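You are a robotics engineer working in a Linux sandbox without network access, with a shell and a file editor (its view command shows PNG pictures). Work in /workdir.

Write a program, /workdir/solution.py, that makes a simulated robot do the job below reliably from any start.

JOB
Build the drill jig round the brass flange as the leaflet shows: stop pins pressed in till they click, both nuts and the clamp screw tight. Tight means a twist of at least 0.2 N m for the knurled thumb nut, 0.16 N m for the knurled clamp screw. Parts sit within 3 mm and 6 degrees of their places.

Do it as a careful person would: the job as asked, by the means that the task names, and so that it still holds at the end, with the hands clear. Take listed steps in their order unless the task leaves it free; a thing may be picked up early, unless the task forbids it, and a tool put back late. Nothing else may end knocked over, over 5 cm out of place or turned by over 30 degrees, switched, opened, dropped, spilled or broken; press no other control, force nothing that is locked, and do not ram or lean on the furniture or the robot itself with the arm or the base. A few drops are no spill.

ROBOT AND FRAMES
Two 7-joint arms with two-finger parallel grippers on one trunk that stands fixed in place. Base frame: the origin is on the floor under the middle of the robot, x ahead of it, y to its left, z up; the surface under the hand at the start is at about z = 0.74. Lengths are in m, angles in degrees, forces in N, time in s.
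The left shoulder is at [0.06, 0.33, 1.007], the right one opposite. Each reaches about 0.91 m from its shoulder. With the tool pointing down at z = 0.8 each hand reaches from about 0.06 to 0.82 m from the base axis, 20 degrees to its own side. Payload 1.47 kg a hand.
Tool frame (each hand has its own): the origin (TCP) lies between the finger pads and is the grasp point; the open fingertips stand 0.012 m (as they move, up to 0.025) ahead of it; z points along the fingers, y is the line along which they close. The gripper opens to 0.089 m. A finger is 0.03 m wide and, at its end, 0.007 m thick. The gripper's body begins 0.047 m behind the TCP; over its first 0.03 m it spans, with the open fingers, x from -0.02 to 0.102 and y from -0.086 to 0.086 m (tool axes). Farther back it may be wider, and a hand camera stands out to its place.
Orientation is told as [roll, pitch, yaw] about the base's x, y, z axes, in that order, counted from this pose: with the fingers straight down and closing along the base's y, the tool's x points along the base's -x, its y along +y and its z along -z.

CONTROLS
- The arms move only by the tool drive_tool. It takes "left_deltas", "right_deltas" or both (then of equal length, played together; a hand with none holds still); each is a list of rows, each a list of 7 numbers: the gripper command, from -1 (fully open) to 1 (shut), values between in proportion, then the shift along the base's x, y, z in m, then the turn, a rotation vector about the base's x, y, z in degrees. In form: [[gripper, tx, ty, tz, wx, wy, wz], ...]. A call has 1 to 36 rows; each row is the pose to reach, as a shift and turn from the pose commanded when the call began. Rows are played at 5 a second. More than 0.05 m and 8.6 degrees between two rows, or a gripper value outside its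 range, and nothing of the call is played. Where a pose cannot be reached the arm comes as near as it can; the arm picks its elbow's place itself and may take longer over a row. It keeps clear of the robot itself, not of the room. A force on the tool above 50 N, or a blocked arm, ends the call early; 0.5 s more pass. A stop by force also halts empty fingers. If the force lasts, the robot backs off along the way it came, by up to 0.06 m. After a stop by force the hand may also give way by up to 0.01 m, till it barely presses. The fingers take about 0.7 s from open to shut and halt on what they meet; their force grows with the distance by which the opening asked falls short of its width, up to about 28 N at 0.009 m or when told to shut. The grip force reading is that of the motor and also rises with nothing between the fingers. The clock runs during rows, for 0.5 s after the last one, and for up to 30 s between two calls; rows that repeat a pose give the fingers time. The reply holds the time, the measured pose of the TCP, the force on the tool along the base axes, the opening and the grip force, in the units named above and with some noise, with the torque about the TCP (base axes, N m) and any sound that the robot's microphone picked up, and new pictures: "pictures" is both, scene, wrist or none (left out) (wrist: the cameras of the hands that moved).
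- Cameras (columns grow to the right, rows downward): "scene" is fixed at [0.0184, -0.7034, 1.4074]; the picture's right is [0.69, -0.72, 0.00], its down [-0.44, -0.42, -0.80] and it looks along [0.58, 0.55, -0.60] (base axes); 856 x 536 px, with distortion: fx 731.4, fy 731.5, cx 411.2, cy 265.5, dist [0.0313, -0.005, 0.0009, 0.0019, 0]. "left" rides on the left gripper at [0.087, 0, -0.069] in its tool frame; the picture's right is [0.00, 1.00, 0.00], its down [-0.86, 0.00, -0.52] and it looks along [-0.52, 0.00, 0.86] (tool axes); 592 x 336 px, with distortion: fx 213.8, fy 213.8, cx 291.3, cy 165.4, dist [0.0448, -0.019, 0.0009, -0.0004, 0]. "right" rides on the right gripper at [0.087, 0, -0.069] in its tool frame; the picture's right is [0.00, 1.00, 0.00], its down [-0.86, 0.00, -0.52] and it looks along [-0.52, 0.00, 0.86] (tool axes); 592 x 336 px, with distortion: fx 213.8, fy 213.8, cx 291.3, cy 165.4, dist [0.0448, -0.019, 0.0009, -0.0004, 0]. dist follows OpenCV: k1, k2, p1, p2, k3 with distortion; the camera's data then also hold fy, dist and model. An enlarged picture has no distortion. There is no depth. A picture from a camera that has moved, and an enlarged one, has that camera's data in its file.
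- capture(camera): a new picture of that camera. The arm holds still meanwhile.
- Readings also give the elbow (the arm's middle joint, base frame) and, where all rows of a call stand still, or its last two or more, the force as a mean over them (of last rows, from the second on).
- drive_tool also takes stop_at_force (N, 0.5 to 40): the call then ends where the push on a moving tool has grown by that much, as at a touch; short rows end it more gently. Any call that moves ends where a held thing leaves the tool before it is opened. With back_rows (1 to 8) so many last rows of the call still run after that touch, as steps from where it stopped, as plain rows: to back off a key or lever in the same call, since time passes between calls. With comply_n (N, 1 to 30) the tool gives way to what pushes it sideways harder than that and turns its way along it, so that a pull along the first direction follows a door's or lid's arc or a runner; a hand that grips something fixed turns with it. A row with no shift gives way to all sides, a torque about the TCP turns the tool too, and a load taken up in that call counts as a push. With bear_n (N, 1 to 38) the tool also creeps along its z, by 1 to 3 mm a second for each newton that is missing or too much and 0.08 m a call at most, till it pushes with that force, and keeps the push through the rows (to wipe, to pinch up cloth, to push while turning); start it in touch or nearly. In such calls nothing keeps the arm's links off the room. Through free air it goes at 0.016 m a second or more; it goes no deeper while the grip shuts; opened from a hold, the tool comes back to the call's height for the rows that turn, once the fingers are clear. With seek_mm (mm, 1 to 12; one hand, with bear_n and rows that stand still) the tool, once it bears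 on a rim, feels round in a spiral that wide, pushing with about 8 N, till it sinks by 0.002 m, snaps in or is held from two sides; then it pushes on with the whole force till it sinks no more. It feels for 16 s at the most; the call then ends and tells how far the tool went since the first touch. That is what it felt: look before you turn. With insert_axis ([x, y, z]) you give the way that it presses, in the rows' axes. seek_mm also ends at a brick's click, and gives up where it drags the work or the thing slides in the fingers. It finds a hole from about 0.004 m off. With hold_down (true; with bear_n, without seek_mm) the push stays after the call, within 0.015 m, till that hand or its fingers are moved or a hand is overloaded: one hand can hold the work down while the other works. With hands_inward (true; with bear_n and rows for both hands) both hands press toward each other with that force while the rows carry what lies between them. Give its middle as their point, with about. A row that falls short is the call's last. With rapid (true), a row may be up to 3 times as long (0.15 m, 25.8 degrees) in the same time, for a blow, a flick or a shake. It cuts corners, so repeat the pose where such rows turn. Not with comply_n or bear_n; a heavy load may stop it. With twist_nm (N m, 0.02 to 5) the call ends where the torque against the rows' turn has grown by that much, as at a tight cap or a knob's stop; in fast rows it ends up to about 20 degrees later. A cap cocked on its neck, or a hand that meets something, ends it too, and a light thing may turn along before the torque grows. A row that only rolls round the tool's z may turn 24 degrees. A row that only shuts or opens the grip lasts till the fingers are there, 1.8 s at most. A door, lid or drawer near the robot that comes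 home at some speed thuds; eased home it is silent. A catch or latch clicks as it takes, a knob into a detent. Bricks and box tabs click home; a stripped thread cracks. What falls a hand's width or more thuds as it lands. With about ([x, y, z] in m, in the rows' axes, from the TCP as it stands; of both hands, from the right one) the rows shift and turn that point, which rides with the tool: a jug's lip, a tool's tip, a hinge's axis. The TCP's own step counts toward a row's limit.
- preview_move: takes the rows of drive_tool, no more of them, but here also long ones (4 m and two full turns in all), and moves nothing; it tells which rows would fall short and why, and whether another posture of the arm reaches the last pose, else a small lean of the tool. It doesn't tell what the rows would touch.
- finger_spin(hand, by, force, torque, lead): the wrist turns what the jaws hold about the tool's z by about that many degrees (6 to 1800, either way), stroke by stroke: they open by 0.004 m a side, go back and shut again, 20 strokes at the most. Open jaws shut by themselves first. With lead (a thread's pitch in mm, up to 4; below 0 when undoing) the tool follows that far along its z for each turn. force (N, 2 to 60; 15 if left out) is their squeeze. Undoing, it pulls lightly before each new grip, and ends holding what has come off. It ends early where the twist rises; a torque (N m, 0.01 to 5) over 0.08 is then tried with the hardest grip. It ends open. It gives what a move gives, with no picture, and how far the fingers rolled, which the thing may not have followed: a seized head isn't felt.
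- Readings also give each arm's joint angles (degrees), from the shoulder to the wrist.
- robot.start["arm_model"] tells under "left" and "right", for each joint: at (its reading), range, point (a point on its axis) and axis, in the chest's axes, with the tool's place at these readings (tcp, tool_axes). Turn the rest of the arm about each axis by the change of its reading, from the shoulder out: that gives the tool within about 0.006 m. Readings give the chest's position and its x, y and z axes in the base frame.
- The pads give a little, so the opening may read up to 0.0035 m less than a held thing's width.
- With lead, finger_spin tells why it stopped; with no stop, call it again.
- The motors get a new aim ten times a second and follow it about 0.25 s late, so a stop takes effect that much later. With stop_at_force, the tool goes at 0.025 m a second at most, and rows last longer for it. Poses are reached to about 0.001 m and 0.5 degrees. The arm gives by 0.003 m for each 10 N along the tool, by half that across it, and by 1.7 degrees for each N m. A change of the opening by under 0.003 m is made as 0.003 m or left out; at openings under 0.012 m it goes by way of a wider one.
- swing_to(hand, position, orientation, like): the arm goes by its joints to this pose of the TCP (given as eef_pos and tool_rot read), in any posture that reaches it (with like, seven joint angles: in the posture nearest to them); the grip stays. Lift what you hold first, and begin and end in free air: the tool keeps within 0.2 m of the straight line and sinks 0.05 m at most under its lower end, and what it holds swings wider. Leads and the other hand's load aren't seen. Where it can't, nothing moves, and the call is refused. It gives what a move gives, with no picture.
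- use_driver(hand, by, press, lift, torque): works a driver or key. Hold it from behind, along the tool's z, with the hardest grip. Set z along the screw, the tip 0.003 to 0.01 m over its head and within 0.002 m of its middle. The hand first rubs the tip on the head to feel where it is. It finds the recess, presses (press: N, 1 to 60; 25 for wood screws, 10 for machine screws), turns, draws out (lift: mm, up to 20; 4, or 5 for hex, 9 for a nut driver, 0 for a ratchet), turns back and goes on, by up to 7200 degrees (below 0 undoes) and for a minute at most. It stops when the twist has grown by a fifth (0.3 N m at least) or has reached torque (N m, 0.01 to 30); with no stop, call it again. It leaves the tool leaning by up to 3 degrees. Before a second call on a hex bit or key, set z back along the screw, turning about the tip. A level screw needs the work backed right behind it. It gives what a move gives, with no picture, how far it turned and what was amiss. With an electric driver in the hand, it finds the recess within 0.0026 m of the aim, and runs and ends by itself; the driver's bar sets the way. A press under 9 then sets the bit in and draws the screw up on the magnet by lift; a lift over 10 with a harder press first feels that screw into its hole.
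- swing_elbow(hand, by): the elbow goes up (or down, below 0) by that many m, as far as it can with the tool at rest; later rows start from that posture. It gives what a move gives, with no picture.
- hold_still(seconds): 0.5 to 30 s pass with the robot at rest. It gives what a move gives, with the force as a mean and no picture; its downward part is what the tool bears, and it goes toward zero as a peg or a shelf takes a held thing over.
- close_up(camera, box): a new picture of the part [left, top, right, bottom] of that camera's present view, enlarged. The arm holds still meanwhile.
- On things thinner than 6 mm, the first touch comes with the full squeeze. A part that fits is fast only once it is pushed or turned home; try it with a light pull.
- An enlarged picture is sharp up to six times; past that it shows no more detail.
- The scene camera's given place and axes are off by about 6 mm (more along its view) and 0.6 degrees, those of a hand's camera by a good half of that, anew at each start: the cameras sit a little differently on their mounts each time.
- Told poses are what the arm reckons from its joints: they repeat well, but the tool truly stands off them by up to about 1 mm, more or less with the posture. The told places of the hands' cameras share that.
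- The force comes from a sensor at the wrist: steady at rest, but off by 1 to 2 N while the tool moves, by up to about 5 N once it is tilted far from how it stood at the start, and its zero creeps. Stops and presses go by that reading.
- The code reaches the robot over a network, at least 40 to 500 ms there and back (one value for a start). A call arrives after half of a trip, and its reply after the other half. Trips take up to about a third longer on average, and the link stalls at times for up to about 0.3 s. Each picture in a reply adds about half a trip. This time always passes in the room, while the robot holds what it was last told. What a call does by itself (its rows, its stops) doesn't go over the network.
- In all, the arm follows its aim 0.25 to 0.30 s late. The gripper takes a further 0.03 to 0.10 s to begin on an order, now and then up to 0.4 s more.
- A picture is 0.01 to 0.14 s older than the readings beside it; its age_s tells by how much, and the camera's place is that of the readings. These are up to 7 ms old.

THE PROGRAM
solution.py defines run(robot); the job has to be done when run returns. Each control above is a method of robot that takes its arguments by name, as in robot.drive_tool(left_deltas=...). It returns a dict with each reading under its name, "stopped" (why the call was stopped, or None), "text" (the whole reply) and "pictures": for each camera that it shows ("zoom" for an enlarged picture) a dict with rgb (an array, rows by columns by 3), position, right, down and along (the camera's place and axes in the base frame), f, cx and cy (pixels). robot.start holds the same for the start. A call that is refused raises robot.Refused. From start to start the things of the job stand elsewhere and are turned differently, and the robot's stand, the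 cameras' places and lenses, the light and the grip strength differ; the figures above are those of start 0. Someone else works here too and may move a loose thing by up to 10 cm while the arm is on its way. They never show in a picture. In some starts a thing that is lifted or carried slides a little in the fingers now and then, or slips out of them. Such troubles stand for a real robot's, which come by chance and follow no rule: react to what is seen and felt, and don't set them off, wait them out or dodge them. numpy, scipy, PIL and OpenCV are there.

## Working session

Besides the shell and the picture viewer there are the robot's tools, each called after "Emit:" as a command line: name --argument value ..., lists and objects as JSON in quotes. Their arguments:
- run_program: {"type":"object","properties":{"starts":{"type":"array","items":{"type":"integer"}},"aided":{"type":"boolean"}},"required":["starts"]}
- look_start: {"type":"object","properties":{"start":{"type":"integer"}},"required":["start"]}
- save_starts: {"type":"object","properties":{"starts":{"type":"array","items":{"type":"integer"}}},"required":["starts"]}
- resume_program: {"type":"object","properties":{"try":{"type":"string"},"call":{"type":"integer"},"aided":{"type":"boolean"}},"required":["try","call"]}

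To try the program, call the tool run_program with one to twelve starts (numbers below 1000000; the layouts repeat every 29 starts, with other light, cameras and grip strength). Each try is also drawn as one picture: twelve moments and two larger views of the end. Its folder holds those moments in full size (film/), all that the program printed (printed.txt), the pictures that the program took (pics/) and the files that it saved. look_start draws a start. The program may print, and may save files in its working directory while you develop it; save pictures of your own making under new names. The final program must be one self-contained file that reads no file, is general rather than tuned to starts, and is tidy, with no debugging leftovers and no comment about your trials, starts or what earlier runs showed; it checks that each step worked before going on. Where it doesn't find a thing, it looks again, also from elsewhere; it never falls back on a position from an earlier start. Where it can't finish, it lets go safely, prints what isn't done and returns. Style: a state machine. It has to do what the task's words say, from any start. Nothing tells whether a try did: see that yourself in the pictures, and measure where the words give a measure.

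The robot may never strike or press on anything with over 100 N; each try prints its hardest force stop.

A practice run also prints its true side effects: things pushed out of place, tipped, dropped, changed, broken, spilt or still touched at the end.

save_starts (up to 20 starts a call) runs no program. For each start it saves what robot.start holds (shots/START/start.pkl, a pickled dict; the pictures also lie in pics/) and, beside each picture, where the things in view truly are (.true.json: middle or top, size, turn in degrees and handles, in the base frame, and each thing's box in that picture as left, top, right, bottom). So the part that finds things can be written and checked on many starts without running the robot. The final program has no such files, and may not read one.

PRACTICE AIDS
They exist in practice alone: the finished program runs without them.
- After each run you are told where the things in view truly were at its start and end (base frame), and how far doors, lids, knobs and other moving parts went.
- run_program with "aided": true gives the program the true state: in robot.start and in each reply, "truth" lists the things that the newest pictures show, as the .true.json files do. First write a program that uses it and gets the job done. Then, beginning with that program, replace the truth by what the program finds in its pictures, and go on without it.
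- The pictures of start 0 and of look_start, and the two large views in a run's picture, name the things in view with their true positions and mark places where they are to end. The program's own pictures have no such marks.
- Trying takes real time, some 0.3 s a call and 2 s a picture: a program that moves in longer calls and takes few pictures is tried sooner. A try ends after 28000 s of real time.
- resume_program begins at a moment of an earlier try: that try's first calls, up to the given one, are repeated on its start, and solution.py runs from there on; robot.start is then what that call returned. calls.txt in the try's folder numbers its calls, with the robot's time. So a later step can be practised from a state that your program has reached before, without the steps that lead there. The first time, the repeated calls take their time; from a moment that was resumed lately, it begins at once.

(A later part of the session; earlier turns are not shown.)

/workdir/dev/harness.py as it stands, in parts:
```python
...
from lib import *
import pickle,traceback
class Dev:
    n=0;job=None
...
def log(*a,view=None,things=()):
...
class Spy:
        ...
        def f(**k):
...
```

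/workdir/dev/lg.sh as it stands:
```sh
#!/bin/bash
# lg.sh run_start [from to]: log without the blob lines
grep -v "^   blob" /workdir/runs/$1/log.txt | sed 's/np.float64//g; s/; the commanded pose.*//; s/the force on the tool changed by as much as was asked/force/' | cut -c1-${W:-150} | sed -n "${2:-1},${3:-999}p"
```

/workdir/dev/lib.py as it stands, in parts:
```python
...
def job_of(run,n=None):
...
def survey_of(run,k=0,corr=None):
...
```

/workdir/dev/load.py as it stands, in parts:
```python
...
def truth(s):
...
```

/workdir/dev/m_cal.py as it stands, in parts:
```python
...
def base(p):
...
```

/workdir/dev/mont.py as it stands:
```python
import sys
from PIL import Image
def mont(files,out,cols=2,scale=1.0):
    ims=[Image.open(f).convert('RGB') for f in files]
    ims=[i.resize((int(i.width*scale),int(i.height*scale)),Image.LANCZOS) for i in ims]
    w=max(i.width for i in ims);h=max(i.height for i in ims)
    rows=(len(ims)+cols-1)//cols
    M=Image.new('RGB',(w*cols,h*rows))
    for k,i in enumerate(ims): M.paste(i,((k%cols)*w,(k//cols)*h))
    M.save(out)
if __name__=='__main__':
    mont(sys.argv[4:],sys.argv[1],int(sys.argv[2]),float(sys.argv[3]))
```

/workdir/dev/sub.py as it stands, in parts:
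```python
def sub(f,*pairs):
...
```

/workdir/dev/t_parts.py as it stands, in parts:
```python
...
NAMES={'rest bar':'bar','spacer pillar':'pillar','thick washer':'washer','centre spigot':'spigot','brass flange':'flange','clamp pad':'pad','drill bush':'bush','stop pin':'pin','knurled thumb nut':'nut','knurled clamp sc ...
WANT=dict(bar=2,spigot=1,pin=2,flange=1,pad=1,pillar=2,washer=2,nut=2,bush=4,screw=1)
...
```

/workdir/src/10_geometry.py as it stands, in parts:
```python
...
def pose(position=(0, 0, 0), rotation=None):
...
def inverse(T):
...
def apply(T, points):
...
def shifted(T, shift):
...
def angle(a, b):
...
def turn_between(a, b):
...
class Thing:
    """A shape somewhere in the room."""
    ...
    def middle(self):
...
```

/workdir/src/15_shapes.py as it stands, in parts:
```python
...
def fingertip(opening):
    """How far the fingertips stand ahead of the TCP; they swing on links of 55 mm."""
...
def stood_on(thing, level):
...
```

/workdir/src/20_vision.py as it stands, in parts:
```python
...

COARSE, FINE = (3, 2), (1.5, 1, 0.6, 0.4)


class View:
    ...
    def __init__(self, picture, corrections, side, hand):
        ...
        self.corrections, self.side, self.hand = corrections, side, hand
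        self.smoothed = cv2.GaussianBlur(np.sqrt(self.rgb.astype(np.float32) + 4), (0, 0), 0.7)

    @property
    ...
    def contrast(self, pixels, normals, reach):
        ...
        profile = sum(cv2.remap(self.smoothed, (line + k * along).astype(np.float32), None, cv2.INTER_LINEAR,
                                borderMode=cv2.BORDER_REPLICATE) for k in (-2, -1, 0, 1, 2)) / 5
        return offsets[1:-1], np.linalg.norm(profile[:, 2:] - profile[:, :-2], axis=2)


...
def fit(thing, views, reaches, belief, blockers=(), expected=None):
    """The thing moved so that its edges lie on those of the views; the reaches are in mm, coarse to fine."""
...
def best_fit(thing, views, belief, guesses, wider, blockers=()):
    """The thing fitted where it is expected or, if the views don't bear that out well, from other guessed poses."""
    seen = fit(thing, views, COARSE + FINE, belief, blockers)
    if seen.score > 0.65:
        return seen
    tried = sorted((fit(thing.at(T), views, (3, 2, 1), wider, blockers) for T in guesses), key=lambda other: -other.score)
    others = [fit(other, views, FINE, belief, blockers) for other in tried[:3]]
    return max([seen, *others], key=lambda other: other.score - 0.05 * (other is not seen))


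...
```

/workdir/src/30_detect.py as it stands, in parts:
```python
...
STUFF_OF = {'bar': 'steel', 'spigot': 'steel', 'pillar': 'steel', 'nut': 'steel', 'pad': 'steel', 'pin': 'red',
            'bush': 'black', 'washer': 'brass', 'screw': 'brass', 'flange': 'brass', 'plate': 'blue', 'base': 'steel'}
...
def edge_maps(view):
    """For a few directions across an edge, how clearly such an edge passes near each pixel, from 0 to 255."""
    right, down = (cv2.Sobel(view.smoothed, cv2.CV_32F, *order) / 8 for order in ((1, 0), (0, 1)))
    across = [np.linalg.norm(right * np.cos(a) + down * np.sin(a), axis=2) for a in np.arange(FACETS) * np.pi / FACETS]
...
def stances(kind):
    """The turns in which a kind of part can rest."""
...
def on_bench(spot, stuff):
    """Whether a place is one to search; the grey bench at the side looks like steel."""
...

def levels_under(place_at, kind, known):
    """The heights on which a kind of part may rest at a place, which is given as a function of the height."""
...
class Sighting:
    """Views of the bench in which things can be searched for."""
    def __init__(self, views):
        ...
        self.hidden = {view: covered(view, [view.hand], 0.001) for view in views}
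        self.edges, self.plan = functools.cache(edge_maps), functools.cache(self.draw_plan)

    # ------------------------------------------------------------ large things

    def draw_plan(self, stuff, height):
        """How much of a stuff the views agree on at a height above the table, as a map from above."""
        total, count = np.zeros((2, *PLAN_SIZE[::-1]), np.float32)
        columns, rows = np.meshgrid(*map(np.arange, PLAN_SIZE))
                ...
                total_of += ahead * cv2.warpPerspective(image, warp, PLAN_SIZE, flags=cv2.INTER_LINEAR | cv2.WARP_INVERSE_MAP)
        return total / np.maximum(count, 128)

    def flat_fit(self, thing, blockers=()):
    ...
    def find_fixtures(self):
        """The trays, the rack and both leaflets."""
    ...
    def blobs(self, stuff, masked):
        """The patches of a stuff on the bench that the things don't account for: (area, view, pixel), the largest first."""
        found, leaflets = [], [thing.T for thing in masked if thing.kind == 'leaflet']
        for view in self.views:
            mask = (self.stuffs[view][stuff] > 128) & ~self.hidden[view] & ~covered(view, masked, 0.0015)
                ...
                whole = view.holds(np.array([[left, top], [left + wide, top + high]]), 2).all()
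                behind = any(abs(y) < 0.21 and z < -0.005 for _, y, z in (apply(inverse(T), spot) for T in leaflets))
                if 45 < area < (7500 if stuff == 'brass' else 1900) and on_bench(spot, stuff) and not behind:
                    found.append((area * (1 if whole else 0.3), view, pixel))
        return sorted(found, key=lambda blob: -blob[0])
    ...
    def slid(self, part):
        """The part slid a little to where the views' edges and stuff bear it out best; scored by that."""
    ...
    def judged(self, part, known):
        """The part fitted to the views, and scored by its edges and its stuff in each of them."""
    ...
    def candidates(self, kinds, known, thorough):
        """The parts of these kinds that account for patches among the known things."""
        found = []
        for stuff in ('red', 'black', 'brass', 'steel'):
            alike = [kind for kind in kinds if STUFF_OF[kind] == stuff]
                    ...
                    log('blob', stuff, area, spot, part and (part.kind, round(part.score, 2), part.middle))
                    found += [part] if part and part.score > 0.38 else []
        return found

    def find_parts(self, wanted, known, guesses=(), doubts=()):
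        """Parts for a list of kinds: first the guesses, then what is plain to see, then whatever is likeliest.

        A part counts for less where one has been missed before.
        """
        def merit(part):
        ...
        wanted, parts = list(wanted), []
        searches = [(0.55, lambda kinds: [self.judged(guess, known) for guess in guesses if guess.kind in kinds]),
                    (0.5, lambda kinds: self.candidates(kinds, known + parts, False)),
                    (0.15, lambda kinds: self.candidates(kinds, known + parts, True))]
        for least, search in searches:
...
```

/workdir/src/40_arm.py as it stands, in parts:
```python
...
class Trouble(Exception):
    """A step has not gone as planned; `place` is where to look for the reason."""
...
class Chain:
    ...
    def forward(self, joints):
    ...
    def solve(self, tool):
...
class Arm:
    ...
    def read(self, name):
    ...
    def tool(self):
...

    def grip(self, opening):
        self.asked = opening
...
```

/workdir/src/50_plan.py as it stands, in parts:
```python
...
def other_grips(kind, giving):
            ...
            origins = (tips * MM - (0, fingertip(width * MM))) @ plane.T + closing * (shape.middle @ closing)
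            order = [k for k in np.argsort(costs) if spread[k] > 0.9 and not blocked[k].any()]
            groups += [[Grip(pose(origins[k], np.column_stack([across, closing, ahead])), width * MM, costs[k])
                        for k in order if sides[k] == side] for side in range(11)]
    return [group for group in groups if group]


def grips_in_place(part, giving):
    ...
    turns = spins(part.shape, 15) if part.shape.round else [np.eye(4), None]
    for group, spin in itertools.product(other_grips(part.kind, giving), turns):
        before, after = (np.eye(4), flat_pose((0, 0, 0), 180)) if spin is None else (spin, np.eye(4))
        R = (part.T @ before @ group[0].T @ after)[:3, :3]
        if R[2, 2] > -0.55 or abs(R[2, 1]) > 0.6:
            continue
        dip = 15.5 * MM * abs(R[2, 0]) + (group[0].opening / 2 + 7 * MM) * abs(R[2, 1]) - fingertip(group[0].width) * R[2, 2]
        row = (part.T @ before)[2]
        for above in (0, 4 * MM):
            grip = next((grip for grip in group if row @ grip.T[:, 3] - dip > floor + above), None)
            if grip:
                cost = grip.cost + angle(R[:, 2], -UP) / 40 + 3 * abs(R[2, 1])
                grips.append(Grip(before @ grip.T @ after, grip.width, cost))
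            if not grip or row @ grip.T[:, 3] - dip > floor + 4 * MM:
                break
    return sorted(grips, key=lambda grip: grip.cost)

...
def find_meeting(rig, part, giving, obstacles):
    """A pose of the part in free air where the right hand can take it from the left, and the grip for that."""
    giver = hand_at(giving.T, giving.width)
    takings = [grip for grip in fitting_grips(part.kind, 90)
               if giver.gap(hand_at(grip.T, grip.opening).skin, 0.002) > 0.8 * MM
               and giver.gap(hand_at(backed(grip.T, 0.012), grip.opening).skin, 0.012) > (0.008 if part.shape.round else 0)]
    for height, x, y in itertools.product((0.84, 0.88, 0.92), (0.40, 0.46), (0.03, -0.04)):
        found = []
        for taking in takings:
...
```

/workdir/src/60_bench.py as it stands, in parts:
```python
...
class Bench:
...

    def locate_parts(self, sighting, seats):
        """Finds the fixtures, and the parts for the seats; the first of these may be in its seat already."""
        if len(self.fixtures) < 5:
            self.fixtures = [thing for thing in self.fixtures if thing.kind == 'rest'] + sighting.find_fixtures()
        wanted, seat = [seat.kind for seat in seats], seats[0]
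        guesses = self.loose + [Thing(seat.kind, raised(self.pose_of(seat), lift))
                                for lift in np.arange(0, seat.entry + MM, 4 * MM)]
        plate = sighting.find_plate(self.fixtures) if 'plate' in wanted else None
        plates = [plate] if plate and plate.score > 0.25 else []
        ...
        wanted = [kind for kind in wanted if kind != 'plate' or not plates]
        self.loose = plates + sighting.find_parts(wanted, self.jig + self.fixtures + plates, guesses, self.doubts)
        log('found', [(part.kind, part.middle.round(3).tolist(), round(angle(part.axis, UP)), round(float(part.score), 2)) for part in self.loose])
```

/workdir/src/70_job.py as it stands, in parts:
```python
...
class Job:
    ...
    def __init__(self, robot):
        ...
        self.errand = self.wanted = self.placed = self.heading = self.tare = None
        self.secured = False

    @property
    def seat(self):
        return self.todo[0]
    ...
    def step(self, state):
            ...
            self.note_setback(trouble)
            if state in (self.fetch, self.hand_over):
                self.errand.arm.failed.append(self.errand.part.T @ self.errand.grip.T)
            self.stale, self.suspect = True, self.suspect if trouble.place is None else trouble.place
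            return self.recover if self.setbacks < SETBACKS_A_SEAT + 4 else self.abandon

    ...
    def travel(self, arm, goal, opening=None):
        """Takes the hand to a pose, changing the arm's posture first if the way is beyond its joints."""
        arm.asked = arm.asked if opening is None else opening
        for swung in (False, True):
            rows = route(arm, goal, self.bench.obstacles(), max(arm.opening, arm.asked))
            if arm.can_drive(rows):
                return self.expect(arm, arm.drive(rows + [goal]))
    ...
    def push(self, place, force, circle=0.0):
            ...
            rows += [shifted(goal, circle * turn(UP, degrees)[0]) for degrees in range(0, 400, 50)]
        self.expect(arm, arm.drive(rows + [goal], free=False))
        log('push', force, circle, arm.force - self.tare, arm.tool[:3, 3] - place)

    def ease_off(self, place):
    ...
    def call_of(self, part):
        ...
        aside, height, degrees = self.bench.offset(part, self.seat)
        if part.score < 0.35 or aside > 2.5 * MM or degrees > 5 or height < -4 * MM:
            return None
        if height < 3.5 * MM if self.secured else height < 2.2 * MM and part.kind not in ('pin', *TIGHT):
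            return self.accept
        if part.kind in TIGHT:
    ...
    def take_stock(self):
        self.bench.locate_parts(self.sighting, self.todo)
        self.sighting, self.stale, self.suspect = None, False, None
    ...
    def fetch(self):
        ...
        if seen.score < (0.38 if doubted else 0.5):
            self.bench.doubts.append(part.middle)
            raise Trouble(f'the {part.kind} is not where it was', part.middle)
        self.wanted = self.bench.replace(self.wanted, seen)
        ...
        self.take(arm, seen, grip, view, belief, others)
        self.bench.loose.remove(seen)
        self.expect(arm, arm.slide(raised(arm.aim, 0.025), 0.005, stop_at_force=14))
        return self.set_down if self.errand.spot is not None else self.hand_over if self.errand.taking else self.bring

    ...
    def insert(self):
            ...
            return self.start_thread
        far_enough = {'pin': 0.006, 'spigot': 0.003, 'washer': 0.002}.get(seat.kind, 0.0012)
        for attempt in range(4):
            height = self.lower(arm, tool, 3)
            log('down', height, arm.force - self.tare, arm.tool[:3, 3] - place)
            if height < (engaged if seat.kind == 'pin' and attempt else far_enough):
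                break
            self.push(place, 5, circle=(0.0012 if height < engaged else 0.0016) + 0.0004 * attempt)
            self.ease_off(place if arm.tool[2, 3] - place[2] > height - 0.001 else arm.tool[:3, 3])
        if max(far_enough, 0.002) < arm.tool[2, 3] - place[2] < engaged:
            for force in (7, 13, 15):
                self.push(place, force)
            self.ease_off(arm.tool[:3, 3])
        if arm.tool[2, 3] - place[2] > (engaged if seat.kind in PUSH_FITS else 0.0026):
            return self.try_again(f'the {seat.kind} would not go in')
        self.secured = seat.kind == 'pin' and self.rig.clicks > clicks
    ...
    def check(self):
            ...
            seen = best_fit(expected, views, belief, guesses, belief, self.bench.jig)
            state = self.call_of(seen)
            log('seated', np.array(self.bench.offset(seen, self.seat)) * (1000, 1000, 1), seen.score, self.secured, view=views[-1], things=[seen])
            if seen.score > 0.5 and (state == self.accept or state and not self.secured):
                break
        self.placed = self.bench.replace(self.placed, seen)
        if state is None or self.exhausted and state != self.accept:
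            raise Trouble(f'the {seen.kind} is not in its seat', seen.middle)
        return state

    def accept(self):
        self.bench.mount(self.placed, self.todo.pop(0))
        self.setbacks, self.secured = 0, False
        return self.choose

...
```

```bash
cd /workdir && grep -n -B8 -A3 "stopped" runs/024_start68/log.txt | grep -v blob | cut -c1-220 | tail -16; grep -B5 -A2 "above 50\|50 N" runs/024_start68/moves.txt | cut -c1-400; grep -h -A12 "^press" runs/024_*/log.txt | grep -E "^press|push 42|snap" | cut -c1-80 | paste - - - | head -30
```

```text
229-check 386 t=533 r=1851 stop pin 2
230-   seated [0.44, 4.54, 0.46] 0.89 False o030
231-press 389 t=544 r=1953 stop pin 2
232-   push 42 0.0mm [0.1, -0.2, 6.5] [-0.2, 0.2, 5.2]mm 
233-   push 42 0.0mm [0.1, -0.1, 12.5] [-0.4, 0.4, 5.0]mm 
234-   push 42 0.0mm [-0.4, -0.4, 18.6] [-0.5, 0.6, 4.5]mm 
235-   push 42 0.0mm [-0.2, -0.1, 24.1] [-1.3, 0.1, 3.7]mm 
236-   ! 397 ['heard: snap']
237:stop pin 2: the right hand was stopped: stopped in row 4 (right hand): the force on the tool passed its limit at 50 N (the readings are from after the stop); the commanded pose is now the measured one
238-GUARD
239-end 397 cpu 258 real 2215 mem 484
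392 drive_tool right 8 {'stop_at_force': 2.5} [0.5799, -0.1621, 0.8155] [-0.1, -0.3, -165.2] [-0.2, 0.1, 0.8] [0.0, 0.0, 0.02] 0.0 [156.0, -35.7, -132.4, 107.6, -33.1, 51.8, 24.9] t=576.5 ["stopped in row 6 (right hand): the force on the tool changed by as much as was asked; the commanded pose now lies on the row's line, as far along as the tool got"]
393 drive_tool right 4 {} [0.5794, -0.1622, 0.8155] [-0.1, 0.2, -165.2] [-0.1, -0.1, 6.6] [0.0, 0.0, 0.02] 0.0 [155.7, -35.4, -132.2, 108.2, -33.4, 51.1, 25.2] t=577.9 []
394 drive_tool right 4 {} [0.5792, -0.162, 0.8153] [-0.1, 0.6, -165.2] [-0.1, 0.0, 12.6] [0.0, -0.02, 0.02] 0.0 [155.4, -35.3, -132.1, 108.6, -33.6, 50.6, 25.3] t=579.4 []
395 drive_tool right 4 {} [0.5791, -0.1618, 0.8148] [0.0, 0.8, -165.1] [-0.6, -0.3, 18.7] [-0.05, 0.03, 0.01] 0.0 [155.4, -35.2, -132.1, 108.9, -33.9, 50.2, 25.5] t=580.8 []
396 drive_tool right 4 {} [0.5783, -0.1623, 0.814] [0.0, 1.1, -165.1] [-0.4, 0.0, 24.2] [0.0, 0.01, 0.02] 0.0 [155.1, -35.1, -132.0, 109.4, -34.2, 49.6, 25.7] t=582.1 []
397 drive_tool right 4 {} [0.5777, -0.1629, 0.8104] [-0.2, 1.2, -165.1] [-0.8, -0.5, 1.7] [0.01, 0.07, 0.02] 0.0 [154.8, -35.3, -131.9, 109.9, -34.6, 49.0, 25.9] t=583.3 ['heard: snap', 'stops so far: 1, the hardest at 50 N', 'stopped in row 4 (right hand): the force on the tool passed its limit at 50 N (the readings are from after the stop); the commanded pose is now the measured one']
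press 405 t=595 r=1181 stop pin 1	   push 42 0.0mm [-0.4, 0.4, 7.3] [-0.0, 0.1, 5.4]mm 	   push 42 0.0mm [-0.5, 0.5, 14.0] [-0.1, -0.4, 5.3]mm 
   push 42 0.0mm [-0.7, 0.4, 20.8] [-0.3, 0.5, 4.2]mm 	   ! 412 ['heard: snap']	   push 42 0.0mm [1.4, 1.0, 19.4] [-1.1, 0.6, 0.1]mm 
press 321 t=399 r=1044 stop pin 1	   push 42 0.0mm [0.2, -0.6, 5.8] [-0.1, -0.5, 4.0]mm 	   push 42 0.0mm [0.1, -0.4, 11.5] [0.1, -0.5, 3.8]mm 
   ! 327 ['heard: snap']	   push 42 0.0mm [2.7, 0.0, 10.9] [-1.0, -0.3, 0.2]mm 	press 389 t=544 r=1953 stop pin 2
   push 42 0.0mm [0.1, -0.2, 6.5] [-0.2, 0.2, 5.2]mm 	   push 42 0.0mm [0.1, -0.1, 12.5] [-0.4, 0.4, 5.0]mm 	   push 42 0.0mm [-0.4, -0.4, 18.6] [-0.5, 0.6, 4.5]mm 
   push 42 0.0mm [-0.2, -0.1, 24.1] [-1.3, 0.1, 3.7]mm 	   ! 397 ['heard: snap']	press 213 t=352 r=797 stop pin 1
   push 42 0.0mm [0.3, -0.3, 5.3] [-0.0, 0.2, 4.3]mm 	   push 42 0.0mm [-0.2, -0.2, 10.6] [-0.2, 0.1, 4.2]mm 	   ! 219 ['heard: snap']
   push 42 0.0mm [0.8, 0.1, 10.7] [-0.6, -0.2, 0.7]mm 	press 310 t=512 r=1161 stop pin 2	   push 42 0.0mm [0.6, -0.2, 5.6] [-0.1, -0.0, 5.8]mm 
   push 42 0.0mm [0.2, 0.1, 10.6] [0.0, -0.1, 5.7]mm 	   push 42 0.0mm [-0.5, -0.1, 15.9] [-0.1, -0.1, 5.5]mm 	   push 42 0.0mm [-0.5, -0.6, 20.5] [-0.6, 0.2, 4.7]mm 
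   ! 318 ['heard: snap']	   push 42 0.0mm [0.7, 0.4, 20.3] [-1.4, -0.2, 0.8]mm 	press 269 t=348 r=784 stop pin 1
   push 42 0.0mm [0.2, 0.0, 6.8] [0.3, 0.0, 5.0]mm 	   push 42 0.0mm [0.4, -0.4, 13.1] [-0.2, 0.2, 4.8]mm 	   push 42 0.0mm [-0.2, -0.4, 19.3] [-0.2, -0.1, 3.7]mm 
   ! 276 ['heard: snap']	   push 42 0.0mm [2.2, 0.2, 19.4] [-0.7, -0.4, -0.0]mm 	press 324 t=487 r=1181 stop pin 1
   push 42 0.0mm [-0.5, 0.1, 6.6] [0.0, 0.3, 6.7]mm 	   push 42 0.0mm [-0.7, -0.5, 12.9] [-0.5, 0.5, 6.5]mm 	   push 42 0.0mm [-0.7, -0.6, 19.1] [-0.7, 0.3, 5.6]mm 
   push 42 0.0mm [-1.1, -0.2, 24.5] [-0.8, -0.2, 4.8]mm 	   ! 332 ['heard: snap']	   push 42 0.0mm [0.6, -0.3, 23.7] [-1.5, -0.3, 1.1]mm 
press 357 t=464 r=1065 stop pin 1	   push 42 0.0mm [0.7, 0.2, 6.0] [-0.3, 0.3, 5.5]mm 	   push 42 0.0mm [-0.2, 0.2, 11.7] [-0.1, 0.1, 5.3]mm 
   push 42 0.0mm [-0.6, -0.3, 17.3] [0.1, 0.1, 5.0]mm 	   push 42 0.0mm [-0.8, -0.4, 23.3] [-0.6, -0.1, 4.4]mm 	   ! 365 ['heard: snap']
   push 42 0.0mm [0.9, 1.1, 22.3] [-1.3, -0.1, 0.0]mm 		
```

```bash
cd /workdir && cat dev/elb.py; cd dev && python elb.py $(cd ../runs; ls -d 024_*); W=200 ./lg.sh 024_start73 | sed -n '/spigot/,$p' | tail -42
```

```text
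import lib
from lib import *
import pickle,types,re,bisect
st=pickle.load(open('/workdir/shots/0/start.pkl','rb'));rig=Rig(types.SimpleNamespace(start=st))
for run in sys.argv[1:]:
    S=[(int(l.split()[1]),l.split()[0]) for l in open(f'/workdir/runs/{run}/log.txt') if re.match(r'^[a-z_]+ \d+ t=',l)]
    out={}
    for l in open(f'/workdir/runs/{run}/moves.txt'):
        m=re.search(r'(\[[^\]]*\]) t=',l)
        if m:
            n,_,side=l.split()[:3];j=np.array(eval(m.group(1)));P=getattr(rig,side).chain.forward(j)[1]
            state=S[bisect.bisect_left([a for a,_ in S],int(n))-1][1];k=(state,side[0])
            if P[3,2]<out.get(k,(9,))[0]: out[k]=(P[3,2],n)
    print(run,' '.join(f'{a}/{b}:{z:.2f}@{n}' for (a,b),(z,n) in out.items() if z<1.1))
024_start59 survey/r:1.06@380 fetch/l:1.09@179
024_start64 
024_start68 fetch/l:1.04@338
024_start70 fetch/l:1.08@230 fetch/r:1.06@159
024_start73 survey/l:1.10@305 survey/r:1.05@510 recover/r:0.93@451 fetch/r:1.07@344 fetch/l:1.02@234 set_down/l:1.07@242 hand_over/l:0.91@355 hand_over/r:0.93@450 recover/l:0.92@360
024_start77 survey/l:1.05@442 fetch/l:1.02@487 recover/l:1.02@488
024_start78 
024_start82 fetch/l:1.10@200 fetch/r:1.01@159 hand_over/l:1.08@257
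024_start83 
024_start84 
   part True [-0.1, -0.0, 0.0, 0.0, -0.2, -0.0] 0.89 o017
   stereo [0.1, 0.2, 0.4, 0.1, -0.0, 0.0] 0.90 
bring 278 t=406 r=770 spigot
spigot: the spigot has slipped from the fingers
recover 280 t=409 r=775 spigot
choose 282 t=412 r=779 spigot
survey 282 t=412 r=779 spigot
   bases [(0.7801822702270389), (0.773387930472428)] 
take_stock 342 t=472 r=873 spigot
   found [('plate', [0.768, -0.184, 0.761], 0, 0.73), ('bush', [0.507, -0.192, 0.754], 0, 0.79), ('nut', [0.608, -0.353, 0.773], 0, 0.79), ('bush', [0.653, -0.461, 0.754], 0, 0.76), ('bush', [0.389, -
choose 342 t=472 r=879 spigot
   give left 4.90 [0.354, 0.0125, 0.755] 180 tilt 0 24.0mm 
fetch 342 t=472 r=880 spigot
   part True [-1.0, 0.0, -0.3, 0.3, 0.0, 0.0] 0.83 o018
   stereo [0.0, 0.1, -0.1, 0.0, -0.0, 0.0] 0.87 
hand_over 352 t=498 r=914 spigot
spigot: the right hand was stopped: stopped in row 17 (right hand): the arm was blocked (forearm on something outside)
recover 357 t=512 r=941 spigot
set_down 362 t=522 r=961 spigot
   load spigot [0.2, 0.3, -0.1, -0.0, 0.2, 0.0] 0.84 o019
choose 370 t=541 r=1003 spigot
survey 370 t=541 r=1003 spigot
   swing round left 
   bases [(0.8000589904527746), (0.799197485114256)] 
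take_stock 432 t=604 r=1109 spigot
   found [('plate', [0.768, -0.184, 0.761], 0, 0.72), ('pillar', [0.645, -0.008, 0.778], 0, 0.82), ('bush', [0.508, -0.192, 0.754], 0, 0.8), ('nut', [0.609, -0.413, 0.773], 0, 0.78), ('bush', [0.39, -
choose 432 t=604 r=1111 spigot
   give left 4.80 [0.4105, -0.0808, 0.755] 180 tilt 0 24.0mm 
fetch 432 t=604 r=1112 spigot
   part True [-0.4, 0.3, -0.2, 0.1, 0.1, -0.0] 0.78 o020
   stereo [-0.0, -0.0, 0.0, 0.0, 0.1, -0.0] 0.85 
hand_over 443 t=629 r=1138 spigot
   given [-0.2, 0.1, 0.0, 0.1, -0.0, -0.1] 0.87 o021
spigot: the right hand was stopped: stopped in row 9 (right hand): the arm was blocked (forearm on something outside)
recover 450 t=644 r=1171 spigot
set_down 455 t=654 r=1188 spigot
   load spigot [0.5, 0.2, 0.2, -0.3, -0.2, 0.0] 0.89 o022
choose 463 t=671 r=1231 spigot
survey 463 t=671 r=1242 spigot
   bases [(0.8250531093595631), (0.823048831018676)] 
GUARD
end 521 cpu 192 real 2272 mem 484
```

```bash
cd /workdir && sed -n '353,357p;444,450p' runs/024_start73/moves.txt | cut -c1-330; cd dev; python - <<'E'
from lib import *
j=job_of('024_start73',463)
print(j.right.chain.limits.tolist(), j.right.chain.points.round(3).tolist())
E
python mont.py ../tmp/a.png 3 0.7 $(ls ../runs/024_start73/film/* | sed -n '7,12p')
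```

```text
353 preview_move left 32 {}  ['every row is in reach']
354 drive_tool left 27 {} [0.3966, 0.0477, 0.917] [-8.2, -83.0, -81.7] [-3.2, 2.4, -1.8] [-0.19, -0.07, 0.47] 0.0236 [99.3, -101.8, -108.3, 151.4, -48.3, 19.8, 116.9] t=505.1 []
355 drive_tool left 6 {} [0.4002, 0.0512, 0.8799] [-89.6, -75.0, -0.5] [-3.3, 2.1, -1.6] [-0.11, 0.0, 0.49] 0.0236 [97.9, -105.0, -115.0, 149.3, -31.3, 19.8, 107.6] t=507.1 []
356 preview_move right 18 {}  ['every row is in reach']
357 drive_tool right 19 {} [0.3977, -0.0678, 0.9242] [-37.9, -87.5, 128.5] [-1.7, -1.1, -0.6] [0.07, 0.02, -0.25] 0.054 [-85.5, 102.1, 72.0, 152.4, -32.9, 22.7, 100.2] t=512.2 ['the right forearm leant on something, up to 19 N', 'stops so far: 1', 'stopped in row 17 (right hand): the arm was blocked (forearm on something outside
444 preview_move left 21 {}  ['every row is in reach']
445 drive_tool left 22 {} [0.4005, 0.0513, 0.8798] [90.1, -44.9, 179.5] [-3.1, 2.2, -1.5] [-0.1, 0.0, 0.47] 0.0236 [24.4, 22.4, -18.9, 143.1, 98.1, 95.1, -28.7] t=634.6 ['stops so far: 1']
446 preview_move right 18 {}  ['every row is in reach']
447 drive_tool right 19 {} [0.3986, -0.06, 0.8801] [-123.1, -89.6, -147.2] [-1.3, -1.4, -0.4] [0.02, 0.03, -0.19] 0.054 [-83.1, 101.3, 65.9, 150.8, -21.7, 19.2, 84.7] t=639.7 ['the right forearm leant on something, up to 13 N', 'stops so far: 1']
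448 close_up right
449 drive_tool right 4 {} [0.399, -0.0407, 0.8797] [-96.2, -90.0, -174.2] [-1.1, -1.9, -0.4] [0.03, 0.04, -0.16] 0.0379 [-78.6, 101.6, 66.2, 150.4, -21.7, 15.0, 85.2] t=641.7 ['the right forearm leant on something, up to 24 N', 'stops so far: 1']
450 drive_tool right 9 {'stop_at_force': 5} [0.4003, -0.006, 0.8817] [-63.9, -89.3, 153.3] [-1.0, -1.6, -0.6] [0.05, 0.03, -0.15] 0.0379 [-70.3, 102.1, 67.4, 148.9, -21.8, 8.2, 85.7] t=644.4 ['the right forearm leant on something, up to 58 N', 'hardest press of base, trunk or arm so far: 57 N', 'stops so far: 2', 'stopped in row
[[-175.0, 175.0], [-116.0, 118.0], [-175.0, 175.0], [-3.0, 181.0], [-175.0, 175.0], [-95.0, 178.0], [-175.0, 175.0]] [[0.06, -0.33, 1.007], [0.06, -0.33, 1.007], [0.002, -0.467, 1.26], [0.051, -0.457, 1.276], [0.381, -0.338, 1.27], [0.381, -0.338, 1.27], [0.45, -0.305, 1.173]]
```

View /workdir/tmp/a.png

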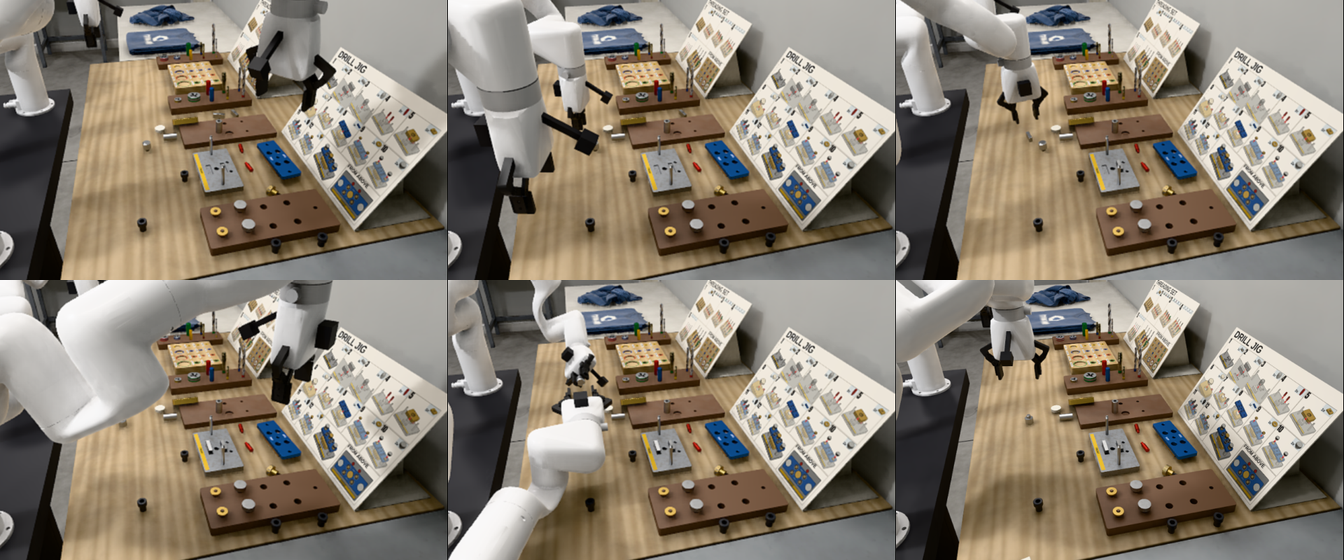

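```bash
cd /workdir/dev && cp -r ../src ../tmp/src_024 && python - <<'E'
from sub import sub
sub('src/20_vision.py',
("""        self.smoothed = cv2.GaussianBlur(np.sqrt(self.rgb.astype(np.float32) + 4), (0, 0), 0.7)
""","""        self.smoothed = cv2.GaussianBlur((GRADES * np.sqrt(np.arange(256) + 4)).astype(np.uint16)[self.rgb], (0, 0), 0.7)
"""),
("""COARSE, FINE = (3, 2), (1.5, 1, 0.6, 0.4)
""","""COARSE, FINE = (3, 2), (1.5, 1, 0.6, 0.4)
GRADES = 4000.0
"""),
("""                                borderMode=cv2.BORDER_REPLICATE) for k in (-2, -1, 0, 1, 2)) / 5
""","""                                borderMode=cv2.BORDER_REPLICATE) / GRADES for k in (-2, -1, 0, 1, 2)) / 5
"""),
("""    seen = fit(thing, views, COARSE + FINE, belief, blockers)
    if seen.score > 0.65:
        return seen
""","""    def merit(other):
        moved = np.linalg.norm(other.middle - thing.middle) / MM + turn_between(other.T, thing.T) / 2
        return other.score - (0.04 + 0.008 * moved) * (other is not seen)

    seen = fit(thing, views, COARSE + FINE, belief, blockers)
    if seen.score > 0.65:
        return seen
"""),
("""    tried = sorted((fit(thing.at(T), views, (3, 2, 1), wider, blockers) for T in guesses), key=lambda other: -other.score)
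    others = [fit(other, views, FINE, belief, blockers) for other in tried[:3]]
    return max([seen, *others], key=lambda other: other.score - 0.05 * (other is not seen))
""","""    tried = sorted((fit(thing.at(T), views, (3, 2, 1), wider, blockers) for T in guesses), key=merit)
    return max([seen, *(fit(other, views, FINE, belief, blockers) for other in tried[-4:])], key=merit)
"""))
sub('src/30_detect.py',
("cv2.CV_32F, *order) / 8 for order","cv2.CV_32F, *order, scale=1 / 8 / GRADES) for order"),
("""        self.edges, self.plan = functools.cache(edge_maps), functools.cache(self.draw_plan)
""","""        self.edges, self.plans = functools.cache(edge_maps), {}
"""),
("""    def draw_plan(self, stuff, height):
        \"\"\"How much of a stuff the views agree on at a height above the table, as a map from above.\"\"\"
""","""    def plan(self, stuff, height):
        \"\"\"How much of a stuff the views agree on at a height above the table, as a map from above.\"\"\"
        if (stuff, height) in self.plans:
            return self.plans[stuff, height]
"""),
("""        return total / np.maximum(count, 128)
""","""        return self.plans.setdefault((stuff, height), total / np.maximum(count, 128))
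"""),
("""def levels_under(""","""def behind_leaflet(point, known):
    local = [apply(inverse(thing.T), point) for thing in known if thing.kind == 'leaflet']
    return any(abs(y) < 0.215 and z < -0.002 for _, y, z in local)


def buried(part, known):
    return behind_leaflet(part.middle, known) or any(thing.gap(part.middle[None], MM) < -MM for thing in known)


def levels_under("""),
("""        found, leaflets = [], [thing.T for thing in masked if thing.kind == 'leaflet']
""","""        found = []
"""),
("""                behind = any(abs(y) < 0.21 and z < -0.005 for _, y, z in (apply(inverse(T), spot) for T in leaflets))
                if 45 < area < (7500 if stuff == 'brass' else 1900) and on_bench(spot, stuff) and not behind:
""","""                if 45 < area < (7500 if stuff == 'brass' else 1900) and on_bench(spot, stuff) and \\
                        not behind_leaflet(spot, masked):
"""),
("""if part and part.score > 0.38 else []""","""if part and part.score > 0.38 and not buried(part, known) else []"""),
("""    def find_parts(self, wanted, known, guesses=(), doubts=()):
        \"\"\"Parts for a list of kinds: first the guesses, then what is plain to see, then whatever is likeliest.

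        A part counts for less where one has been missed before.
        \"\"\"""","""    def confirmed(self, guesses, kinds, known):
        return [self.judged(guess, known) for guess in guesses if guess.kind in kinds]

    def on_jig(self, strays, kinds, known):
        \"\"\"The likeliest of many guesses for a part that may lie where its stuff doesn't stand out.\"\"\"
        guesses = sorted((self.slid(guess) for guess in strays if guess.kind in kinds), key=lambda guess: -guess.score)
        return [part for part in self.confirmed(guesses[:12], kinds, known) if not buried(part, known)]

    def find_parts(self, wanted, known, earlier=(), seated=(), strays=(), doubts=()):
        \"\"\"Parts for a list of kinds: where they were, in plain sight, in their seat, on the jig, or wherever likeliest.

        A part counts for less where one has been missed before.
        \"\"\""""),
("""        searches = [(0.55, lambda kinds: [self.judged(guess, known) for guess in guesses if guess.kind in kinds]),
                    (0.5, lambda kinds: self.candidates(kinds, known + parts, False)),
""","""        searches = [(0.55, lambda kinds: self.confirmed(earlier, kinds, known)),
                    (0.5, lambda kinds: self.candidates(kinds, known + parts, False)),
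                    (0.5, lambda kinds: self.confirmed(seated, kinds, known) + self.on_jig(strays, kinds, known)),
"""))
sub('src/60_bench.py',
("""    def locate_parts(self, sighting, seats):
        \"\"\"Finds the fixtures, and the parts for the seats; the first of these may be in its seat already.\"\"\"
        if len(self.fixtures) < 5:
            self.fixtures = [thing for thing in self.fixtures if thing.kind == 'rest'] + sighting.find_fixtures()
        wanted, seat = [seat.kind for seat in seats], seats[0]
        guesses = self.loose + [Thing(seat.kind, raised(self.pose_of(seat), lift))
                                for lift in np.arange(0, seat.entry + MM, 4 * MM)]
""","""    def strays(self, kind):
        \"\"\"All the ways in which a steel part can lie on the jig.\"\"\"
        grid = itertools.product(range(-72, 73, 18), range(-36, 37, 18), [0]) if STUFF_OF[kind] == 'steel' else []
        for x, y, _ in (apply(self.base.T, np.array(spot) * MM) for spot in grid):
            for level in levels_under(lambda z: np.array([x, y, z]), kind, self.jig)[1:]:
                for R in stances(kind):
                    yield stood_on(Thing(kind, pose((x, y, 0) - R @ SHAPES[kind].middle, R)), level)

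    def locate_parts(self, sighting, seats, handled):
        \"\"\"Finds the fixtures, and the parts for the seats. The first of these may be on the jig if it has been handled.\"\"\"
        if sum(thing.kind == 'leaflet' or thing.score > 0.45 for thing in self.fixtures) < 5:
            self.fixtures = [thing for thing in self.fixtures if thing.kind == 'rest'] + sighting.find_fixtures()
        wanted, seat = [seat.kind for seat in seats], seats[0]
        seated = [Thing(seat.kind, raised(self.pose_of(seat), lift)) for lift in np.arange(0, seat.entry + MM, 4 * MM)]
        on_jig = (seated, self.strays(seat.kind)) if handled else ((), ())
"""),
("""self.jig + self.fixtures + plates, guesses, self.doubts)""","""self.jig + self.fixtures + plates, self.loose, *on_jig, self.doubts)"""))
sub('src/50_plan.py',
("""    \"\"\"Grips from all sides, in groups of like direction and offset. Those for giving leave room for a fitting grip.\"\"\"""",
"""    \"\"\"Grips from all sides, in groups of like direction and offset, as (turn, width, origins, costs).

    Those for giving leave room for a fitting grip.
    \"\"\""""),
("""            order = [k for k in np.argsort(costs) if spread[k] > 0.9 and not blocked[k].any()]
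            groups += [[Grip(pose(origins[k], np.column_stack([across, closing, ahead])), width * MM, costs[k])
                        for k in order if sides[k] == side] for side in range(11)]
    return [group for group in groups if group]
""","""            order = np.argsort(costs)
            order = order[((spread > 0.9) & ~blocked.any(1))[order]]
            groups += [(pose(rotation=np.column_stack([across, closing, ahead])), width * MM, origins[alike], costs[alike])
                       for alike in (order[sides[order] == side] for side in range(11)) if len(alike)]
    return groups
"""),
("""    for group, spin in itertools.product(other_grips(part.kind, giving), turns):""","""    for (T, width, origins, costs), spin in itertools.product(other_grips(part.kind, giving), turns):"""),
("""        R = (part.T @ before @ group[0].T @ after)[:3, :3]""","""        R = (part.T @ before @ T @ after)[:3, :3]"""),
("""        dip = 15.5 * MM * abs(R[2, 0]) + (group[0].opening / 2 + 7 * MM) * abs(R[2, 1]) - fingertip(group[0].width) * R[2, 2]
        row = (part.T @ before)[2]
        for above in (0, 4 * MM):
            grip = next((grip for grip in group if row @ grip.T[:, 3] - dip > floor + above), None)
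            if grip:
                cost = grip.cost + angle(R[:, 2], -UP) / 40 + 3 * abs(R[2, 1])
                grips.append(Grip(before @ grip.T @ after, grip.width, cost))
            if not grip or row @ grip.T[:, 3] - dip > floor + 4 * MM:
                break
""","""        dip = 15.5 * MM * abs(R[2, 0]) + (width / 2 + 14 * MM) * abs(R[2, 1]) - fingertip(width) * R[2, 2]
        heights = apply(part.T @ before, origins)[:, 2] - dip - floor
        for k in {np.argmax(heights > above) for above in (0, 4 * MM) if heights.max() > above}:
            cost = costs[k] + angle(R[:, 2], -UP) / 40 + 3 * abs(R[2, 1])
            grips.append(Grip(before @ shifted(T, origins[k]) @ after, width, cost))
"""),
("""    \"\"\"A pose of the part in free air where the right hand can take it from the left, and the grip for that.\"\"\"""",
"""    \"\"\"A pose of the part in free air where the right hand can take it from the left, and the grip for that.

    The flatter the hands lie, the lower the elbows hang, and the higher they meet.
    \"\"\""""),
("""    for height, x, y in itertools.product((0.84, 0.88, 0.92), (0.40, 0.46), (0.03, -0.04)):
""","""    lowest = 0.84 + 0.0024 * max(0.0, angle(giving.T[:3, 2], -UP) - 90)
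    for height, x, y in itertools.product(lowest + np.array([0, 0.04, 0.08]), (0.40, 0.46), (0.03, -0.04)):
"""))
sub('src/40_arm.py',
("""    def grip(self, opening):""","""    def lift_elbow(self):
        \"\"\"Swings the elbow up if it has sagged toward the bench.\"\"\"
        usual, height = self.chain.solve(self.aim), self.read('elbow')[2]
        sag = 0.0 if usual is None else self.chain.forward(usual)[1][3, 2] - height
        if sag > 0.12 and height < 1.08:
            log('elbow', height, sag)
            self.rig.call('swing_elbow', hand=self.side, by=float(sag))
            self.forget_aim()

    def grip(self, opening):"""))
sub('src/70_job.py',
("""        self.secured = False

    @property
    def seat(self):""","""        self.handled = self.secured = False

    @property
    def seat(self):"""),
("""        arm.asked = arm.asked if opening is None else opening
        for swung""","""        arm.asked = arm.asked if opening is None else opening
        if angle(arm.aim[:3, 2], -UP) < 30:
            arm.lift_elbow()
        for swung"""),
("""        self.expect(arm, arm.drive(rows + [goal], free=False))
        log('push'""","""        arm.drive(rows + [goal], free=False)
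        self.expect(arm)
        log('push'"""),
("""        if part.score < 0.35 or aside > 2.5 * MM or degrees > 5 or height < -4 * MM:
            return None
        if height < 3.5 * MM if self.secured else height < 2.2 * MM and part.kind not in ('pin', *TIGHT):
""","""        if not self.handled or part.score < 0.35 or aside > 2.5 * MM or degrees > 4.5 or height < -3 * MM:
            return None
        if height < 3.5 * MM if self.secured else height < 1.7 * MM and part.kind not in ('pin', *TIGHT):
"""),
("""        self.bench.locate_parts(self.sighting, self.todo)""","""        self.bench.locate_parts(self.sighting, self.todo, self.handled)"""),
("""        self.bench.loose.remove(seen)
        self.expect(arm, arm.slide(raised""","""        self.bench.loose.remove(seen)
        self.handled = True
        self.expect(arm, arm.slide(raised"""),
("""            if state in (self.fetch, self.hand_over):
                self.errand.arm.failed.append(self.errand.part.T @ self.errand.grip.T)
""","""            if state in (self.fetch, self.hand_over):
                self.errand.arm.failed.append(self.errand.part.T @ self.errand.grip.T)
                self.bench.doubts.append(self.errand.part.middle)
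"""),
("""            self.bench.doubts.append(part.middle)
            raise Trouble(f'the {part.kind} is not where""","""            raise Trouble(f'the {part.kind} is not where"""),
("""        far_enough = {'pin': 0.006, 'spigot': 0.003, 'washer': 0.002}.get(seat.kind, 0.0012)
        for attempt in range(4):
            height = self.lower(arm, tool, 3)
            log('down', height, arm.force - self.tare, arm.tool[:3, 3] - place)
            if height < (engaged if seat.kind == 'pin' and attempt else far_enough):
                break
            self.push(place, 5, circle=(0.0012 if height < engaged else 0.0016) + 0.0004 * attempt)
            self.ease_off(place if arm.tool[2, 3] - place[2] > height - 0.001 else arm.tool[:3, 3])
        if max(far_enough, 0.002) < arm.tool[2, 3] - place[2] < engaged:
            for force in (7, 13, 15):
                self.push(place, force)
            self.ease_off(arm.tool[:3, 3])
        if arm.tool[2, 3] - place[2] > (engaged if seat.kind in PUSH_FITS else 0.0026):
""","""        far_enough = {'pin': 0.0065, 'spigot': 0.0045, 'washer': 0.002}.get(seat.kind, 0.0012)
        for attempt in range(4):
            height = self.lower(arm, tool, 3)
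            log('down', height, arm.force - self.tare, arm.tool[:3, 3] - place)
            # A bar's slot is so shallow that a touch alone doesn't tell its floor from its rim.
            if height < far_enough and (attempt or seat.kind != 'bar'):
                break
            self.push(place, 5, circle=(0.0012 if far_enough < height < engaged else 0.0016) + 0.0004 * attempt)
            if seat.kind == 'pin' or 0.002 < height < engaged and attempt >= (1 if seat.kind in PUSH_FITS else 3):
                for force in (10, 15, 15):
                    if arm.tool[2, 3] - place[2] > far_enough - MM:
                        self.push(place, force)
            self.ease_off(place if arm.tool[2, 3] - place[2] > height - 0.001 else arm.tool[:3, 3])
            if arm.tool[2, 3] - place[2] < far_enough:
                break
        if arm.tool[2, 3] - place[2] > (engaged if seat.kind in PUSH_FITS else 0.0026):
"""),
("""            state = self.call_of(seen)
            log('seated', np.array(self.bench.offset(seen, self.seat)) * (1000, 1000, 1), seen.score, self.secured, view=views[-1], things=[seen])
            if seen.score > 0.5 and (state == self.accept or state and not self.secured):
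                break
        self.placed = self.bench.replace(self.placed, seen)
        if state is None or self.exhausted and state != self.accept:
            raise Trouble(f'the {seen.kind} is not in its seat', seen.middle)
        return state
""","""            state, (aside, height, _) = self.call_of(seen), self.bench.offset(seen, self.seat)
            log('seated', np.array(self.bench.offset(seen, self.seat)) * (1000, 1000, 1), seen.score, self.secured, view=views[-1], things=[seen])
            home = state == self.accept and (self.secured or max(aside, abs(height)) < 1.2 * MM)
            if seen.score > 0.5 and (home or state in (self.press, self.tighten) and not self.secured):
                break
        self.placed = self.bench.replace(self.placed, seen)
        if state == self.accept or state and not self.exhausted:
            return state
        if seen.score < 0.6 or self.setbacks % 2:
            raise Trouble(f'the {seen.kind} is not to be seen in its seat', seen.middle)
        self.note_setback(f'the {seen.kind} is not in its seat')
        return self.choose
"""),
("""        self.setbacks, self.secured = 0, False
""","""        self.setbacks, self.handled, self.secured = 0, False, False
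"""))
sub('dev/harness.py',("import pickle,traceback\n","import pickle,traceback\n"))
E
cat > t_p2.py <<'E'
import lib
from lib import *
from t_parts import NAMES,WANT
import resource
for a in sys.argv[1:]:
    run,k=a.split(':');s=int(run.split('start')[1]);t=time.time()
    LOG=open(f'/workdir/tmp/cal/p2_{s}_{k}.log','w')
    lib.log=lambda *a,**k:print(*[np.round(x,3) if isinstance(x,(float,np.floating,np.ndarray)) else x for x in a],file=LOG,flush=True)
    B=Bench();S=Sighting(survey_of(run,int(k)));B.locate_base(S);B.locate_parts(S,SEATS,False);parts=B.loose
    miss={k:n-sum(p.kind==k for p in parts) for k,n in WANT.items()};bad=[]
    for tr in truth(s):
        k=NAMES.get(tr['name'])
        if k:
            d=min([np.linalg.norm((p.middle-tr['centre'])) for p in parts if p.kind==k],default=9)
            if d>0.003: bad.append((k,np.round(tr['centre'],3).tolist(),round(d*1000)))
    print(a,[f.kind[0] for f in B.fixtures],'missing',{k:n for k,n in miss.items() if n},'bad',bad,'low',[(p.kind,round(float(p.score),2),p.middle.round(2).tolist()) for p in parts if p.score<0.55],round(time.time()-t),resource.getrusage(0).ru_maxrss//1024,flush=True)
    del S,B
E
(python t_p2.py 024_start{59,64,68,70,73}:0 024_start{64,68,73}:1 > ../tmp/p2a.txt 2>&1 &  python t_p2.py 024_start{77,78,82,83,84}:0 024_start{78,84}:1 > ../tmp/p2b.txt 2>&1; wait); cat ../tmp/p2[ab].txt
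```

```text
024_start59:0 ['l', 'h', 'r', 'l', 'l', 'r'] missing {} bad [] low [] 46 333
024_start64:0 ['l', 'r', 'h', 'l', 'l', 'r'] missing {} bad [] low [] 49 334
024_start68:0 ['r', 'h', 'l', 'l', 'l', 'r'] missing {} bad [] low [('flange', 0.54, [0.63, -0.01, 0.77])] 61 354
024_start70:0 ['l', 'r', 'h', 'l', 'l', 'r'] missing {} bad [] low [] 56 354
024_start73:0 ['l', 'r', 'h', 'l', 'l', 'r'] missing {} bad [] low [] 61 354
024_start64:1 ['l', 'r', 'h', 'l', 'l', 'r'] missing {} bad [] low [('flange', 0.46, [0.48, -0.01, 0.77])] 54 354
024_start68:1 ['h', 'r', 'l', 'l', 'l', 'r'] missing {} bad [] low [('washer', 0.54, [0.51, -0.41, 0.77]), ('flange', 0.54, [0.63, -0.01, 0.77])] 51 354
024_start73:1 ['l', 'h', 'r', 'l', 'l', 'r'] missing {} bad [] low [] 37 354
024_start77:0 ['l', 'r', 'h', 'l', 'l', 'r'] missing {} bad [] low [('bush', 0.54, [0.63, -0.52, 0.75])] 60 327
024_start78:0 ['l', 'r', 'h', 'l', 'l', 'r'] missing {} bad [] low [('plate', 0.5, [0.7, -0.19, 0.76]), ('pin', 0.55, [0.64, -0.17, 0.75])] 70 330
024_start82:0 ['l', 'r', 'h', 'l', 'l', 'r'] missing {'flange': 1} bad [('bar', [0.635, -0.107, 0.759], 3), ('flange', [0.478, -0.075, 0.764], 9000)] low [('bar', 0.48, [0.63, -0.11, 0.76])] 118 332
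024_start83:0 ['l', 'r', 'h', 'l', 'l', 'r'] missing {} bad [] low [] 48 335
024_start84:0 ['l', 'h', 'r', 'l', 'l', 'r'] missing {} bad [] low [('plate', 0.42, [0.74, -0.18, 0.76])] 67 335
024_start78:1 ['l', 'h', 'r', 'l', 'l', 'r'] missing {} bad [] low [('pillar', 0.53, [0.65, 0.1, 0.75])] 66 354
024_start84:1 ['l', 'h', 'r', 'l', 'l', 'r'] missing {} bad [('bush', [0.772, -0.452, 0.755], 3)] low [('plate', 0.44, [0.74, -0.18, 0.76]), ('screw', 0.51, [0.69, -0.22, 0.75])] 67 354
```

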